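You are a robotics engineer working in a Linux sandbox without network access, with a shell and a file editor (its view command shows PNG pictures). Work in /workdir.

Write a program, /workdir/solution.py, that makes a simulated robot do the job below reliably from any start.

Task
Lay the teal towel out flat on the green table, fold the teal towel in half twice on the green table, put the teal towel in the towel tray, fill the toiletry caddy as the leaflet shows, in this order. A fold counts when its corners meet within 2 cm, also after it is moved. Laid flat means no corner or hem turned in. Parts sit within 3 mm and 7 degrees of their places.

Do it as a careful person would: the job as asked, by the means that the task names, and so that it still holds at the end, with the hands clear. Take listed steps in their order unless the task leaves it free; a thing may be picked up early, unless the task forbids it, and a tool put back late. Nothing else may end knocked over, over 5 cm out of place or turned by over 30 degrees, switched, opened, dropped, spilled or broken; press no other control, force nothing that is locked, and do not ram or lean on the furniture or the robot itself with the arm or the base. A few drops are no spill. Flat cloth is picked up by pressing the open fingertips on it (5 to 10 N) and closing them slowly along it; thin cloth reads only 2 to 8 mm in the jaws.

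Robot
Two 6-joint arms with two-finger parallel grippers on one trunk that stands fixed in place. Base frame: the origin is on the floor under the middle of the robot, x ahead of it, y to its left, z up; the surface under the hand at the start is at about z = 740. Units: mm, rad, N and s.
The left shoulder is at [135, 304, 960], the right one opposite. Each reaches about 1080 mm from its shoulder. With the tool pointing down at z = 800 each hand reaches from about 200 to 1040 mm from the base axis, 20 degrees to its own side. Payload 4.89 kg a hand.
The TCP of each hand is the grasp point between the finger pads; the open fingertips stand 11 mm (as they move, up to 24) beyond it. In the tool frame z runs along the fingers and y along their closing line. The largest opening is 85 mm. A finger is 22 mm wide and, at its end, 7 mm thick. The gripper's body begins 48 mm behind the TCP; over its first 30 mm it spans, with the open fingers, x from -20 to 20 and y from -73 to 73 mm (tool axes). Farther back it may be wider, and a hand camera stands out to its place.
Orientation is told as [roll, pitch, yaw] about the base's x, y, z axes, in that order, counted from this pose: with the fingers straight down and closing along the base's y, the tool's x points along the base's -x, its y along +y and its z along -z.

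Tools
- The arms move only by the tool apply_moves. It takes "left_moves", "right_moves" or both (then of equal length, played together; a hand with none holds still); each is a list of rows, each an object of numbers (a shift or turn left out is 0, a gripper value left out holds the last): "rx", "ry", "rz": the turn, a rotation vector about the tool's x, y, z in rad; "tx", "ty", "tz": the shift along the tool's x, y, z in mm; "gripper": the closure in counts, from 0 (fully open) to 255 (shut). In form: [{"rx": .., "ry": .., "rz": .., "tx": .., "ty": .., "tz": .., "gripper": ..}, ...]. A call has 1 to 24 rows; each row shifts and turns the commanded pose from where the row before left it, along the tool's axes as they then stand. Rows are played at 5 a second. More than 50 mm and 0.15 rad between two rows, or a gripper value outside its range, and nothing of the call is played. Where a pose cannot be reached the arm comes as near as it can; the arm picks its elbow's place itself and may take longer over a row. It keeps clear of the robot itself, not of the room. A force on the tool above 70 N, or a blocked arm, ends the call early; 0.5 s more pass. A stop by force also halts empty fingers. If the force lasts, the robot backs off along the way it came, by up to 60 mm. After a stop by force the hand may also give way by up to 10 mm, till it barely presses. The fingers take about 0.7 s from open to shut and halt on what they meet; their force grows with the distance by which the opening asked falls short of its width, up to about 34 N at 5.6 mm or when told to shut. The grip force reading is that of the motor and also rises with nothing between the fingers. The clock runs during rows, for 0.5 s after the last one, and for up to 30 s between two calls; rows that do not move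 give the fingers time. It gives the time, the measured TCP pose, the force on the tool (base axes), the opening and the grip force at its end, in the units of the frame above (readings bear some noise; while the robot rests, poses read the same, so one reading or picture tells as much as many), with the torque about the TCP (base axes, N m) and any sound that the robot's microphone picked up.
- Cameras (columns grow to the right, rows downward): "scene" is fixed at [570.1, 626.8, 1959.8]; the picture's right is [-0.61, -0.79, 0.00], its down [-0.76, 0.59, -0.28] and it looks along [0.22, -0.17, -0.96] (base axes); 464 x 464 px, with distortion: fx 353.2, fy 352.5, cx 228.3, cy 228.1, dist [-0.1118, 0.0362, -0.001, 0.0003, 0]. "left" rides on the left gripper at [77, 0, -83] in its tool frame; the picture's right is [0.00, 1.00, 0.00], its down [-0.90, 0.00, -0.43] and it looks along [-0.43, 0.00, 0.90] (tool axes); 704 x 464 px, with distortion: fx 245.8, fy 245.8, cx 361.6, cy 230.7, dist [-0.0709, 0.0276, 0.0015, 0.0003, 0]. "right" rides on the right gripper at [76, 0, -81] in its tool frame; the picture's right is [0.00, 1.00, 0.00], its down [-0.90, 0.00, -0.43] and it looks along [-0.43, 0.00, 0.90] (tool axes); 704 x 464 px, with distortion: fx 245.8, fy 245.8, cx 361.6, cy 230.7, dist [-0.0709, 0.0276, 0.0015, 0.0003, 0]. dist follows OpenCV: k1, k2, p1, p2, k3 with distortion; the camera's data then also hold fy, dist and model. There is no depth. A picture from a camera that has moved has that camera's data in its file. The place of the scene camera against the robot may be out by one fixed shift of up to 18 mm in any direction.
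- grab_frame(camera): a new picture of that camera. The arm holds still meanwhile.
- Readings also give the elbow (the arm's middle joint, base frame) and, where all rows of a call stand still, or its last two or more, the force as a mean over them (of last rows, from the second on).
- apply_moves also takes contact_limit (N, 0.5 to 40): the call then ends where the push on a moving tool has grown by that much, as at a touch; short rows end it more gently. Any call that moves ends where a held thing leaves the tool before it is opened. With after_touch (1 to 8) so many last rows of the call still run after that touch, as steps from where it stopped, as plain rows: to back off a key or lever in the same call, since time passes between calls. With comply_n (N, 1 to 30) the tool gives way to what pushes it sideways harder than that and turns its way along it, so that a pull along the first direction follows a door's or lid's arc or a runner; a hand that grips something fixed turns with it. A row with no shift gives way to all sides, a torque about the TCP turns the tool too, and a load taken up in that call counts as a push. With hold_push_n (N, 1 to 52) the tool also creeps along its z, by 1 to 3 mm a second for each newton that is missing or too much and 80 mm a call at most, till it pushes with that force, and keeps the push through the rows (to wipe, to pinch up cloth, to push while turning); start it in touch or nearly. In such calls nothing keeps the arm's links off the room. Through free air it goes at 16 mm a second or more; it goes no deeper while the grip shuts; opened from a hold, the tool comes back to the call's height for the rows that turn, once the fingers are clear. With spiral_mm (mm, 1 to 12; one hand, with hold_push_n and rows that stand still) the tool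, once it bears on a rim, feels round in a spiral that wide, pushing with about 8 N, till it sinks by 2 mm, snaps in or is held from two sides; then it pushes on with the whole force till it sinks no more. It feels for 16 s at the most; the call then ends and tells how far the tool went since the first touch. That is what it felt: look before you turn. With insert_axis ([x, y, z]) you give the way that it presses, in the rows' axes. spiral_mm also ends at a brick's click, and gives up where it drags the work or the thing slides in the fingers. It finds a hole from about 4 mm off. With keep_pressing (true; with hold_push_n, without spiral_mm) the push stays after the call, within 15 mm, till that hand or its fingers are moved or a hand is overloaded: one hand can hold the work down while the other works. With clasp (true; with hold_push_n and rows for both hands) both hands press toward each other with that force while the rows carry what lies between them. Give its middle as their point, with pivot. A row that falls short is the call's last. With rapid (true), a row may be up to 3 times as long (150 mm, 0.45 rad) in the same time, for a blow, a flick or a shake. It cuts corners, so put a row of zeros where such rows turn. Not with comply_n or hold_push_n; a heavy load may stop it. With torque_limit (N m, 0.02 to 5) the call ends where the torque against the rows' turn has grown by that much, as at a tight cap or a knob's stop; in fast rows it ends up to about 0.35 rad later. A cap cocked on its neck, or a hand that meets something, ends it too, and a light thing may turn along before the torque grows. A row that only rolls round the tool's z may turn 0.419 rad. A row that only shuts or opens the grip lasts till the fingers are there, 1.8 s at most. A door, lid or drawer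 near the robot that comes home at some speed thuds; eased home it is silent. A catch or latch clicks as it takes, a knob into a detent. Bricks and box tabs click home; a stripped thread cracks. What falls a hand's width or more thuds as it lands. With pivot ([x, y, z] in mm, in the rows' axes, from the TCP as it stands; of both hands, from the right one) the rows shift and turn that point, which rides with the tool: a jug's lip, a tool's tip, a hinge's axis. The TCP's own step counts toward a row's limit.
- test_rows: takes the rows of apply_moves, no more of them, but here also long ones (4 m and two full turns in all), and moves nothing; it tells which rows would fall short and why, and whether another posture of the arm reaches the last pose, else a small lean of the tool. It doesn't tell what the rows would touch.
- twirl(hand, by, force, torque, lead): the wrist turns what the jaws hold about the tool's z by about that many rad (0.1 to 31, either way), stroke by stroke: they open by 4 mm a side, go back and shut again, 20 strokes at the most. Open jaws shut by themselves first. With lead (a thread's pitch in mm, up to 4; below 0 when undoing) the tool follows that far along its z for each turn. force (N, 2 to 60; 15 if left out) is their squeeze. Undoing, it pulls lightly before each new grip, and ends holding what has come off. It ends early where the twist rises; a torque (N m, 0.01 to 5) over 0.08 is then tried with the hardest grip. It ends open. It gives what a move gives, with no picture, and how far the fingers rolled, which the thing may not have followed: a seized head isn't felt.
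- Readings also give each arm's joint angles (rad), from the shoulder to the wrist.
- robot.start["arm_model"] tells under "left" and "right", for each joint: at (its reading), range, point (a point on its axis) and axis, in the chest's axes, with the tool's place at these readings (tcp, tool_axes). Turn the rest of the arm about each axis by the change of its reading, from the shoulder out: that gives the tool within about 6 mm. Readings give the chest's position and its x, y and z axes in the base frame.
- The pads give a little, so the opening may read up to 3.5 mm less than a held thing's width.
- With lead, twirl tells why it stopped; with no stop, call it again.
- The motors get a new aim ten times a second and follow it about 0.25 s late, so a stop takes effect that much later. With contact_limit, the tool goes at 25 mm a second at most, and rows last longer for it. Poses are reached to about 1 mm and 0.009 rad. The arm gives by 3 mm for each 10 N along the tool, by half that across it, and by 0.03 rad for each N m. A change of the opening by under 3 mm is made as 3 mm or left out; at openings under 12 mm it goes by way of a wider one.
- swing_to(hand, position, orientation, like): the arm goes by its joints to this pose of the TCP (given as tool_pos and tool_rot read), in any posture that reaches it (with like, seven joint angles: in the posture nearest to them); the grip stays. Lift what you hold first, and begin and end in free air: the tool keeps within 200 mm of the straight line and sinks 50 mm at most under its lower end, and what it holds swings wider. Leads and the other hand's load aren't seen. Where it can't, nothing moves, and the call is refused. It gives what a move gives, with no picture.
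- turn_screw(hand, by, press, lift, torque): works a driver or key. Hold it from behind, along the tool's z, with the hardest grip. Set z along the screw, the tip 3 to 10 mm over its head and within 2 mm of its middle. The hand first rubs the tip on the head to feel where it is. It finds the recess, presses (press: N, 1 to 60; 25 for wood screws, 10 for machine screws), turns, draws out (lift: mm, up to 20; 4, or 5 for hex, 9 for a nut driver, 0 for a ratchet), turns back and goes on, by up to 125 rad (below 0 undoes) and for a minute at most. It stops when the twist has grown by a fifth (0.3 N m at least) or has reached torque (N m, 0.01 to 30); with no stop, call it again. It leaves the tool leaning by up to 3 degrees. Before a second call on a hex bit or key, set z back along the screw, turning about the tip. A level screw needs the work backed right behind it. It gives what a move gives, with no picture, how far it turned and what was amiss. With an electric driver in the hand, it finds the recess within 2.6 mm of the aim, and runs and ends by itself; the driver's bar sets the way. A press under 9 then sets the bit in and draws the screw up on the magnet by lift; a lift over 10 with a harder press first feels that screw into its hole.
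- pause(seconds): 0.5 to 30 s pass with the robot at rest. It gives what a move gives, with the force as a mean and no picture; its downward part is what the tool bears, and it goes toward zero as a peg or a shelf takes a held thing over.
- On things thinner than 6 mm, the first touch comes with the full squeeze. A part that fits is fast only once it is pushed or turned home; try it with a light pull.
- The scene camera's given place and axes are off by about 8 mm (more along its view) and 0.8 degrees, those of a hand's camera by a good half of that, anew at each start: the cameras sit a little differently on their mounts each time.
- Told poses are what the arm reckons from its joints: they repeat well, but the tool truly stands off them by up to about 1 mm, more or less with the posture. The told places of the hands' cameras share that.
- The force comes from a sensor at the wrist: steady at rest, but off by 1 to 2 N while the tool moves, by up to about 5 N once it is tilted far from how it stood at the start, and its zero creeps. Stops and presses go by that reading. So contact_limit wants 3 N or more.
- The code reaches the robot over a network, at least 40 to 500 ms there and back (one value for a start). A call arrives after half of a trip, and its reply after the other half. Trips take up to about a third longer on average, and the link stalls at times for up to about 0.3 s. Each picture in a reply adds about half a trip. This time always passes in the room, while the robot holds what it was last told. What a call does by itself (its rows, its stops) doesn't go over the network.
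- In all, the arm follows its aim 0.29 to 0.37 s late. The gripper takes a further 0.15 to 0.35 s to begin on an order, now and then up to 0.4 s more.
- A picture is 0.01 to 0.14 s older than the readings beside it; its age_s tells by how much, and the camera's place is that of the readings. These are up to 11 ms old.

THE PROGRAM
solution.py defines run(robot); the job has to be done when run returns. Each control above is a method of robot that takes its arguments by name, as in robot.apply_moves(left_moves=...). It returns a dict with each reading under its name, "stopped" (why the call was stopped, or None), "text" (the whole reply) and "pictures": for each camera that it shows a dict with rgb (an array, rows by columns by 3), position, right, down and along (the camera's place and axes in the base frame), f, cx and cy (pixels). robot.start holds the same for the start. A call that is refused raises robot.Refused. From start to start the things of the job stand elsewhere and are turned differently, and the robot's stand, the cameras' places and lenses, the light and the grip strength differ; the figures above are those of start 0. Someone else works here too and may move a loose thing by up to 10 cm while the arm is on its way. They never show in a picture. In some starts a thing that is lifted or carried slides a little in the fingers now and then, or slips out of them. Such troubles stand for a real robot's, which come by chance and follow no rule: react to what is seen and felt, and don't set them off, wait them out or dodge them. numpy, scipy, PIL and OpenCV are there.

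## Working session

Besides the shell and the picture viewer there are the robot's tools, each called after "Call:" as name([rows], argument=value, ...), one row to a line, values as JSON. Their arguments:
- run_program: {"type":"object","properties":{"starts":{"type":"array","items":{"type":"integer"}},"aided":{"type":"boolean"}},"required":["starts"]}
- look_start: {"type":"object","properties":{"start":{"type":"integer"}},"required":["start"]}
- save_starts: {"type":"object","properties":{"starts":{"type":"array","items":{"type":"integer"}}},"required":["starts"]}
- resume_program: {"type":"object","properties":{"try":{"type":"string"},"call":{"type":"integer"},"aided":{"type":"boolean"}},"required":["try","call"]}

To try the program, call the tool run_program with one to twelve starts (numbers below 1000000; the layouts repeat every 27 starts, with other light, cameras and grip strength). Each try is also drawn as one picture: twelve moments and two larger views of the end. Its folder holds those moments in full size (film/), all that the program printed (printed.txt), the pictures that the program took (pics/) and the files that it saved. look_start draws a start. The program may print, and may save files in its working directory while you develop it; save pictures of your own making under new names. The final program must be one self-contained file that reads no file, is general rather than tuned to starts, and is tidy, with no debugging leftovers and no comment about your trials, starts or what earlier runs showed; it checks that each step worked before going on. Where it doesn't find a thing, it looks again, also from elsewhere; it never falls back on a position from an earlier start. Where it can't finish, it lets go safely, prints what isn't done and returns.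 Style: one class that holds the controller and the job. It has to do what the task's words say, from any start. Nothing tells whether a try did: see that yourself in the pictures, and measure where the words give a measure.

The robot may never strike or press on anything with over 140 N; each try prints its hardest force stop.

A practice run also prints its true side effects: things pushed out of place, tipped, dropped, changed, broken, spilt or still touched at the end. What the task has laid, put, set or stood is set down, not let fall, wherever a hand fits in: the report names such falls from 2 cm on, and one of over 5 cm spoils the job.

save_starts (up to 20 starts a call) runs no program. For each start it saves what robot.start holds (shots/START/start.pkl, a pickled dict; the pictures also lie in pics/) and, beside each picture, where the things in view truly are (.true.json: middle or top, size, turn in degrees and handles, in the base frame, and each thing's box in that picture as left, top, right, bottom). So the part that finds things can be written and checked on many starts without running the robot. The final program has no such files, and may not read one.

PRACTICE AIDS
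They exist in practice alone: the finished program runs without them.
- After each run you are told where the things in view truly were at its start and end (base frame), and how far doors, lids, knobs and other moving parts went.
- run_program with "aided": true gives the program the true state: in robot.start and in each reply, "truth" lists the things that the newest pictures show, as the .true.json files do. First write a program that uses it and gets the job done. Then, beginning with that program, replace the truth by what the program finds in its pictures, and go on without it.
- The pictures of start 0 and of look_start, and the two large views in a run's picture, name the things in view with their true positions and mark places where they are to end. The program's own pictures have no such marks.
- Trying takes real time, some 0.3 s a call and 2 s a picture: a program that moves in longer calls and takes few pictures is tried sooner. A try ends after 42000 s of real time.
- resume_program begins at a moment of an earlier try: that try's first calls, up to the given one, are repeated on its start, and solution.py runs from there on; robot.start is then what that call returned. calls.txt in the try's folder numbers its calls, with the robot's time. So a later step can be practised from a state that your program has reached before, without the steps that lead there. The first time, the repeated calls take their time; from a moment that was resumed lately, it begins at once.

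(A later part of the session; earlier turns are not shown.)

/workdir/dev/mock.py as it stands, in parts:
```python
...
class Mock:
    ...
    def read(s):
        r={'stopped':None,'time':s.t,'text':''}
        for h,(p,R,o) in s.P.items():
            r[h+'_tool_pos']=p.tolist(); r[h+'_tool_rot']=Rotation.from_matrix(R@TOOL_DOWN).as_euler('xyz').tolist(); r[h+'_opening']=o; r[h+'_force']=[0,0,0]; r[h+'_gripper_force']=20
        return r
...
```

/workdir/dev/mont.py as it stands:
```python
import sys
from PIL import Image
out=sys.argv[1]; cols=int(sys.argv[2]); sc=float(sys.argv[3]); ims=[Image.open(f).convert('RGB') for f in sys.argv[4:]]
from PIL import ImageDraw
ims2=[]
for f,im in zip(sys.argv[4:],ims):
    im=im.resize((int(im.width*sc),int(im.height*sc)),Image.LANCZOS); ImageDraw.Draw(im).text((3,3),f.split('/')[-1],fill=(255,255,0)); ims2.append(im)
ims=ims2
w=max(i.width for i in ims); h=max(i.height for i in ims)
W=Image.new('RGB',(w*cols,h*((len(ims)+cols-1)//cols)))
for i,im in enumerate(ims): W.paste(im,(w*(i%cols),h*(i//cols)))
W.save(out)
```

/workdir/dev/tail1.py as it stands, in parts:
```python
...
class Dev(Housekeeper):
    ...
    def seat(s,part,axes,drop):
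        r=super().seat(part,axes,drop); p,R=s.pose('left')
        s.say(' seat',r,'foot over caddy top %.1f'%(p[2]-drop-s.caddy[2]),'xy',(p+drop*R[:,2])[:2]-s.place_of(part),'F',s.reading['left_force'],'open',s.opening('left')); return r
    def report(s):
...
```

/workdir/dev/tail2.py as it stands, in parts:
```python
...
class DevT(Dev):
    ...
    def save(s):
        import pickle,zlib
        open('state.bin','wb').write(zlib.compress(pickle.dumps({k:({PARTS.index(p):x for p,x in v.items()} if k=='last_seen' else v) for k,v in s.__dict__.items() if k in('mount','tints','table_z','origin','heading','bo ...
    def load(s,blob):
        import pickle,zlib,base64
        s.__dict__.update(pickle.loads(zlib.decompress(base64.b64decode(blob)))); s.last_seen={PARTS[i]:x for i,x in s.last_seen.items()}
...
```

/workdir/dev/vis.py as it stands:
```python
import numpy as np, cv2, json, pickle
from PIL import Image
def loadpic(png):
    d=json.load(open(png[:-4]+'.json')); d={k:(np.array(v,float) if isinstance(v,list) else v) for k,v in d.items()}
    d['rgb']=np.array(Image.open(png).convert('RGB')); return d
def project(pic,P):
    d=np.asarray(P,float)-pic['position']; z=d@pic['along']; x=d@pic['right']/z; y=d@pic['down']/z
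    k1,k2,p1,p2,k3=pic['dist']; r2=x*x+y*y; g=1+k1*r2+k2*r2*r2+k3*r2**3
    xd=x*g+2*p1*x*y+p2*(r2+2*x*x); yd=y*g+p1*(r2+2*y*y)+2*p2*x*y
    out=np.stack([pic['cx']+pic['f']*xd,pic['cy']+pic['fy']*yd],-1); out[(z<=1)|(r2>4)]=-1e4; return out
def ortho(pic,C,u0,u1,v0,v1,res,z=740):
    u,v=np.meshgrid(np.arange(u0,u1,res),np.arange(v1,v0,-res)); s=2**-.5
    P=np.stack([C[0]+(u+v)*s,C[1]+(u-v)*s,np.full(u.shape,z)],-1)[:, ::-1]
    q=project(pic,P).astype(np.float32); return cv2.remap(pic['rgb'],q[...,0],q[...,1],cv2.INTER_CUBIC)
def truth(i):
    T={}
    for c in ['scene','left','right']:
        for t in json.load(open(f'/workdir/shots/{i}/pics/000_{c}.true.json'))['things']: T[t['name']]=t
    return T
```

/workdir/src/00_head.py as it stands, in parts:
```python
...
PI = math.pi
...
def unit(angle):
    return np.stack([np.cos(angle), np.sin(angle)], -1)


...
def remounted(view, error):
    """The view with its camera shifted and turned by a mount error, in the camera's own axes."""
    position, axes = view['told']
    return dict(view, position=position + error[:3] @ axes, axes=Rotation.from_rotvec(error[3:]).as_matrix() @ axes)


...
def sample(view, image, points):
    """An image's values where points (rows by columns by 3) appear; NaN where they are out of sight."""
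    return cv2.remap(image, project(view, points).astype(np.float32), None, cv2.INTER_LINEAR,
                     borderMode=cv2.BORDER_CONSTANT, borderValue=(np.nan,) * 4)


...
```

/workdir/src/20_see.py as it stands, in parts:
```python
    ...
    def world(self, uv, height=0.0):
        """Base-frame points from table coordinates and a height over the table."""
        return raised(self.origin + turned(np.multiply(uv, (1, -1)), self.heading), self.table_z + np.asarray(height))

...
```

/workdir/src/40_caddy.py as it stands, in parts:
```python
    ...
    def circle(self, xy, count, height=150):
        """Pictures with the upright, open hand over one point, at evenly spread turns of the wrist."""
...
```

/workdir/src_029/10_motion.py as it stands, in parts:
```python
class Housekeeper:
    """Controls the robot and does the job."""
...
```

```bash
cd /workdir/runs; for s in 12 9 5; do echo == $s; grep -v "force on the tool\|hardest\|settle" 029_start$s/log.txt | sed 's/^#\([0-9]*\) t[0-9]* /\1/; s/array//; s/  */ /g; s/foot over caddy top//; s/open.*//' | grep "seat\|^[0-9]* caddy\|yaw\|take\|#" | cut -c1-100 | awk '/take/{printf "\n"} {printf "%s |", $0}' | sed 's/take True check//; s/caddy True/c/; s/seat True/s/' | cut -c1-420; echo; done
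```

```text
== 12
25 c 1.00 [-0.1 -0.1 -0.3 0. ] |36 caddy True 1.00 [ 0.1 -0. 0.3 -0. ] |
49  [-0.3 0.1] 0.79 at [-0.4 -0.4 12.8]  |53 c 0.99 [-0. 0.1 -0.1 0. ] |59 s  -12.8 xy [-0.1 0.5] F [-0.2, 1.6, 8.2]  |
77  [0.1 0.4] 0.75 at [-0.2 -1.1 12.7]  |80 c 0.97 [-0.3 1. 0.1 0.1] |85 s  -9.2 xy [ 0.2 -0.1] F [-0.2, 0.4, 0.4]  |
103  [-0.1 0.3] 0.75 at [-0.3 -0.9 12.6]  |107 c 0.94 [ 0. -0.1 -0.1 0. ] |112 s  -9.8 xy [0.5 0. ] F [-0.4, 0.7, 0.8]  |
129  [0.5 0.2] 0.79 at [ 0.1 -0.4 12.6]  |132 c 0.90 [0.1 0.2 0.3 0. ] |137 s  -9.5 xy [ 0.4 -0.5] F [-0.2, 0.2, 0.6]  |
154  [-0.1 -0.2] 0.83 at [-0.5 -0.1 15.8]  |157 c 0.97 [-0.4 -0.2 -0.2 -0.1] |163 s  -10.5 xy [-0.6 -0.8] F [1.9, -0.7, 8.6]  |
178  [-0.4 0.4] 0.83 at [0.2 0.2 4.6]  |181 c 0.97 [-2.8 6.7 0.1 -5.9] |186 s  -9.9 xy [ 0.3 -0.3] F [-0.8, 0.3, 0.1]  |
203  [-0.1 0.3] 1.00 at [-0.4 -0.3 13.6]  |206 c 0.97 [ 0.1 -0.2 -0.1 0.1] | #212 stopped in row 3 (left hand): it sank and bears again, or is held from | stopped in row 3 (lef |212 s  -10.0 xy [0.1 0. ] F [-0.2, 0.0, 0.3]  |
229  [ 0.3 -0.1] 0.71 at [ 0.1 0.3 16.2]  |232 c 0.68 [-0.1 0. 0. -0.1] |237 s  33.0 xy [-0.2 -0.3] F [-0.7, 0.1, 2.2]  |
254  [-1.2 1. ] 0.96 at [ 0.6 -0.3 17.9]  |257 c 0.86 [ 0.4 0.1 -0. -0.1] |260 s  3.0 xy [-0.1 0.3] F [-0.2, 0.3, 0.1]  |271 caddy True 0.56 [-0.2 -0.2 0. -0. ] | shampoo [-0.6 -0.6] [759.0, 836.0] yaw 10.0 tilt 0 | conditioner [-0.4 -0.9] [759.0, 836.0] yaw 5.0 tilt 0 | shower gel [-0.3 -1.2] [759.0, 836.0] yaw 0.0 tilt 0 | body lotion [-0.9 -0.8] [759.0, 836.0] yaw 4.0 tilt 0 | lip balm tin [-1.2 -0.4] [759.0, 782.

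== 9
25 c 0.99 [-0.3 -0.3 0. 0. ] |36 caddy True 0.99 [0.1 0.1 0. 0. ] |
51  [-1. 0.5] 0.79 at [-0.1 1. 12.5]  |54 c 1.00 [ 0.2 0.2 -0.2 -0. ] |59 s  -10.2 xy [-0.2 0.5] F [-0.6, 0.6, 3.9]  |
77  [-0.2 0. ] 0.75 at [-0. -0.8 13.1]  |80 c 1.00 [-0.3 -0.3 -0. -0.2] |85 s  -13.8 xy [-0.2 -1.2] F [0.3, -0.5, 7.5]  |
103  [-0.3 0.2] 0.71 at [ 0.3 -0.3 12.5]  |106 c 0.94 [ 0.3 -0.9 0.4 0.5] |111 s  -10.2 xy [0.3 0.5] F [-0.1, 0.2, 1.1]  |
129  [-0.3 -0.2] 0.75 at [-0.1 -0.5 13.1]  |133 c 0.93 [-0.3 -0.1 -0.2 0. ] |137 s  -8.8 xy [0.1 0.5] F [0.3, 0.0, 1.2]  |
154  [0.2 0.7] 0.79 at [ 0.3 -0.8 15.2]  |157 c 0.98 [ 0.1 0.5 0.4 -0. ] |162 s  -10.3 xy [-0.6 -0.2] F [-0.8, 0.6, 0.9]  |
177  [-0.3 0. ] 0.88 at [-0.2 -0.2 4.5]  |180 c 0.90 [ 0.4 -0.2 -0.4 -0. ] |186 s  -9.9 xy [-0. -0.4] F [2.7, -0.1, 7.4]  |
200  [0.3 0.2] 1.00 at [ 0. -0.4 12.7]  |203 caddy False 0.30 [0. 0. 0. 0.] |205 c 0.54 [-2.3 0.5 -0. -9.4] | #211 stopped in row 3 (left hand): it sank and bears again, or is held from | stopped in row 3 (lef |211 seat False  -3.5 xy [ 1.3 -2. ] F [-1.6, 1.4, 5.6]  |223 caddy True 0.76 [-1.3 0.5 0.5 0.4] |
236  [-0.3 0. ] 1.00 at [-0.1 -0.5 13.3]  |239 c 0.74 [ 0.3 0.1 -1.9 -0.1] | #243 stopped in row 3 (left hand): it sank and bears again, or is held from | stopped in row 3 (lef |243 s  -8.9 xy [-0.4 -0.5] F [-0.8, 0.7, 1.2]  |
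260  [0. 0.5] 0.75 at [-0.1 0.7 16.4]  |263 c 0.88 [3.4 1. 0.4 0.1] | #269 stopped in row 3 (left hand): it sank and bears again, or is held from | stopped in row 3 (lef |269 s  31.6 xy [ 0.4 -0.2] F [-0.3, -0.2, 1.3]  |
285  [-0.7 0.8] 1.00 at [ 0.3 -0.5 18.5]  |289 c 0.55 [ 0.1 -0.6 0.9 1.6] |295 s  2.3 xy [ 0.6 -0.6] F [2.2, 0.8, 8.1]  |306 caddy True 0.56 [ 0.5 -1.1 -0.3 -1.2] | shampoo [1.3 0.8] [759.0, 836.0] yaw 0.0 tilt 0 | conditioner [0.5 0.3] [759.0, 836.0] yaw 9.0 tilt 0 | shower gel [ 0.5 -0.9] [759.0, 836.0] yaw 0.0 tilt 0 | body lotion [0.1 0.8] [759.0, 836.0] yaw -6.0 tilt 0 | lip balm tin [0.3 0. ] [759.0, 782.0] yaw

== 5
25 c 0.99 [ 0.1 0.2 0.1 -0.1] |36 caddy True 0.99 [ 0.1 -0.1 -0.3 0. ] |
51  [-0.4 -0.1] 0.71 at [ 0.9 0.3 13. ]  |54 c 0.97 [ 0.2 -0.1 0.2 0. ] |59 s  -10.1 xy [ 0.1 -0.3] F [0.1, -0.4, 3.0]  |
75  [-0.5 -0.3] 0.79 at [ 0.2 0.2 12.6]  |78 c 0.92 [-0. -0.2 0. -0. ] |81 s  -10.1 xy [ 0.3 -0. ] F [-0.1, -0.6, 1.3]  |
118  [-0.3 -0.5] 0.75 at [-0.5 0.8 13.5]  |121 c 0.96 [-0.2 0.3 0. -0. ] |126 s  -10.1 xy [-0.3 -1.3] F [-0.3, 0.1, 3.4]  |
144  [-0.4 0.1] 0.79 at [ 0.5 0.1 12.3]  |147 c 0.94 [0. 0.3 0. 0. ] |150 s  -9.9 xy [0.4 0.1] F [-0.4, -0.6, 2.0]  |
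165  [-0.3 0.2] 0.79 at [-0.3 -0.1 14.9]  |168 c 0.98 [-0.3 -0.1 0.6 -0. ] |173 s  -10.5 xy [ 0.5 -0.9] F [-0.2, -0.6, 0.3]  |
189  [0.2 0.7] 0.83 at [-0.2 0.7 4.9]  |192 c 0.93 [-0.3 -0.1 0.9 0.1] |197 s  -11.6 xy [ 0.1 -0.7] F [1.5, -0.7, 1.4]  |
212  [ 0. -0.1] 1.00 at [ 0.1 0.1 13.1]  |215 c 0.89 [ 0.8 0.1 -1.6 -0. ] |218 s  -9.8 xy [ 0.3 -0.5] F [0.3, -0.9, 1.4]  |
234  [-0.6 0.1] 0.88 at [ 0.6 -0.7 15.7]  |237 c 1.00 [-1. -0.3 1.2 -0.1] |241 s  31.9 xy [ 0.3 -0.3] F [-0.4, 0.1, 3.2]  |
257  [0.5 0.7] 1.00 at [-0.3 0.8 17.9]  |260 c 0.90 [ 1.2 0.8 -0.4 -0. ] |265 s  2.4 xy [-0.1 -0.1] F [-0.4, -0.1, 3.6]  |276 caddy True 0.61 [-0.1 -0.9 -0.7 0.1] | shampoo [ 0.6 -0.4] [759.0, 836.0] yaw -1.0 tilt 0 | conditioner [-0. 0.4] [759.0, 836.0] yaw -2.0 tilt 0 | shower gel [0.7 1.1] [759.0, 836.0] yaw -2.0 tilt 0 | body lotion [1.5 0.4] [759.0, 836.0] yaw 1.0 tilt 0 | lip balm tin [0.8 0.8] [759.0, 782.0] y
```

```bash
cd /workdir/runs; grep -v "force on the tool\|hardest\|settle" 029_start20/log.txt | sed 's/^#\([0-9]*\) t[0-9]* /\1/; s/array//; s/  */ /g' | cut -c1-150 | grep -A60 "inspect soap dish" | head -60
```

```text
241inspect soap dish [655.8 115.4 769.1 0.8] (([0.8, 0.4, 0.1]), -137.0, 0)
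247 take True check [ 0.1 -0.1] 1.00 at [-0.1 0.4 14. ] open 58.1 18.4
250 caddy True 0.86 [-0.1 0.1 0. -0.1]
255 seat True foot over caddy top -10.0 xy [-0.2 -0.2] F [-0.2, -0.4, 1.1] open 58.1
264inspect pot lid [549.9 111.7 766.1 -0.1] (([-0.1, -0.3, 0.1]), -137.0, 0)
271 take True check [-0.2 0.6] 0.79 at [ 0.4 0.9 15.1] open 42.2 18.1
274 caddy True 1.00 [-0.7 -0.5 2. -0. ]
277 seat True foot over caddy top 31.2 xy [ 0.2 -0. ] F [0.0, 0.7, 0.5] open 42.2
286inspect soap [669.1 18.2 764.6 2.1] (([ 0.1, 0.2, -3.4]), -62.0, 0)
292 take False check [0.7 0.3] 0.88 at [ 0.5 -0.1 25.1] open 60.5 0.2
301 caddy True 0.73 [ 0.8 0.1 -2. -0.1]
307inspect soap [669.1 18.1 764.6 2.1] (([ 0.1, 0.1, -3.4]), -62.0, 0)
311 take False check [0.9 0.7] 0.79 at [ 0.5 -0.1 25.6] open 60.5 0.1
320 caddy True 0.76 [ 0. -0.2 0. -0.2]
326inspect soap [669. 18.2 764.6 2.1] (([ 0. , 0.2, -3.4]), -62.0, 0)
330 take False check [1.1 0.7] 0.67 at [ 0.2 -0.1 25.2] open 60.5 0.0
339 caddy True 0.74 [-0.2 0.2 -0. 0.1]
345inspect soap [669. 18.4 764.6 2.1] (([ 0. , 0.4, -3.4]), -62.0, 0)
349 take False check [1.2 0.6] 0.75 at [ 0.7 0.2 24.3] open 60.5 0.1
358 caddy True 0.75 [ 0.2 -0.1 0.1 -0. ]
364inspect soap [669.1 18.4 764.6 2.1] (([ 0.1, 0.4, -3.4]), -62.0, 0)
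369 take True check [1. 0.7] 0.71 at [ 0. -0.1 19. ] open 43.9 18.1
 #371 stopped in row 6 (left hand): the held thing left the tool; the comman | stopped in row 6 (left hand): the held thing left the tool; the command
372 caddy True 0.85 [-0.1 -0.1 -0.1 0. ]
FAILED the soap did not go into its place
```

```bash
cd /workdir/runs; grep -h "RESULT fold1" 029_*/log.txt 030_*/log.txt 027_*/log.txt| cut -c1-90; grep -h "side inset" 02[79]*/log.txt 030*/log.txt | cut -c1-60; cd ..; python3 dev/mont.py pics/m.png 3 0.9 shots/{0,9,15}/pics/*scene.png
```

```text
RESULT fold1 True box(207,304) t290 top-bottom [[8.0, 8.0], [-1.0, 4.0]]
RESULT fold1 False box(203,219) t374 top-bottom [[6.0, -87.0], [3.0, -17.0]]
RESULT fold1 False box(202,216) t379 top-bottom [[6.0, -87.0], [3.0, -17.0]]
RESULT fold1 True box(210,303) t289 top-bottom [[6.0, -2.0], [-1.0, 1.0]]
RESULT fold1 False box(213,237) t371 top-bottom [[-6.0, 16.0], [0.0, 52.0]]
RESULT fold1 False box(210,234) t376 top-bottom [[-6.0, 16.0], [0.0, 52.0]]
RESULT fold1 True box(206,305) t267 top-bottom [[10.0, 7.0], [4.0, 4.0]]
RESULT fold1 True box(207,307) t376 top-bottom [[13.0, 1.0], [4.0, 5.0]]
RESULT fold1 True box(211,307) t436 top-bottom [[11.0, -2.0], [4.0, 6.0]]
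RESULT fold1 True box(206,308) t329 top-bottom [[6.0, 3.0], [1.0, 3.0]]
RESULT fold1 True box(207,305) t265 top-bottom [[7.0, 14.0], [1.0, 3.0]]
RESULT fold1 True box(208,301) t276 top-bottom [[6.0, 8.0], [-5.0, 18.0]]
RESULT fold1 True box(208,303) t292 top-bottom [[4.0, 10.0], [-1.0, 2.0]]
RESULT fold1 True box(210,306) t216 top-bottom [[11.0, 10.0], [6.0, 9.0]]
RESULT fold1 True box(212,308) t256 top-bottom [[2.0, 8.0], [2.0, 6.0]]
RESULT fold1 True box(211,307) t289 top-bottom [[0.0, 8.0], [-1.0, 6.0]]
RESULT fold1 True box(212,307) t327 top-bottom [[-1.0, 10.0], [-4.0, 6.0]]
RESULT fold1 True box(212,305) t356 top-bottom [[-1.0, 10.0], [-4.0, 6.0]]
#132 t334  side inset 22 l(-180,-4,10) o6.2 (87,-24,-14) (89
#132 t331  side inset 23 l(-128,-4,9) o5.2 (146,-21,-19) (14
#121 t310  side inset 20 l(-113,-4,10) o13.2 (-123,-18,21) (
#148 t374  side inset 17 l(-166,-4,10) o11.5 (-179,-21,13) (
#129 t306  side inset 21 l(-184,-4,9) o6.0 (-197,-19,17) (-1
```

View /workdir/pics/m.png

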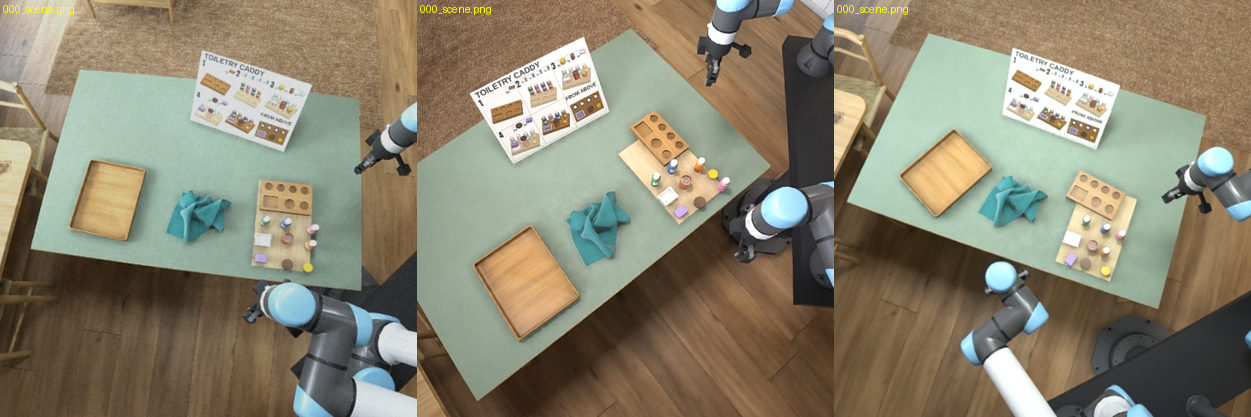

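```bash
cd /workdir; cat > dev/leaf2.py <<'E'
import sys,json,glob; sys.path.insert(0,'dev')
from vis import truth
from PIL import Image
src=''.join(open(f'/workdir/src/{n}.py').read() for n in('00_head','10_motion','20_see','30_towel')); exec(src)
class R: start={}
ims=[]
for i in (0,2,9,15,16,22):
    T=truth(i); g=T['green table']; k=Housekeeper(R); k.heading=math.radians(g['yaw']+180); k.origin=np.array(g['top'][:2])+415*unit(k.heading+PI/2)
    f=glob.glob(f'shots/{i}/pics/*scene.png')[0]; j=json.load(open(f[:-3]+'json'))
    view=remounted(dict(j,told=(np.array(j['position']),np.array([j['right'],j['down'],j['along']]))),np.zeros(6))
    G=np.stack(np.meshgrid(np.arange(-520,300,2.),np.arange(850,200,-2.)),-1)
    im=np.nan_to_num(sample(view,np.float32(Image.open(f).convert('RGB')),k.world(G,0))).astype(np.uint8)
    for u in range(-500,300,100):
        for v in range(200,850,100): cv2.circle(im,(int((u+520)/2),int((850-v)/2)),2,(255,0,0) if u and v!=500 else (0,0,255),-1)
    ims.append(im)
Image.fromarray(np.vstack([np.hstack(ims[i:i+3]) for i in range(0,len(ims),3)])).save('pics/m.png')
E
python3 dev/leaf2.py
```

```text
(no output)
```

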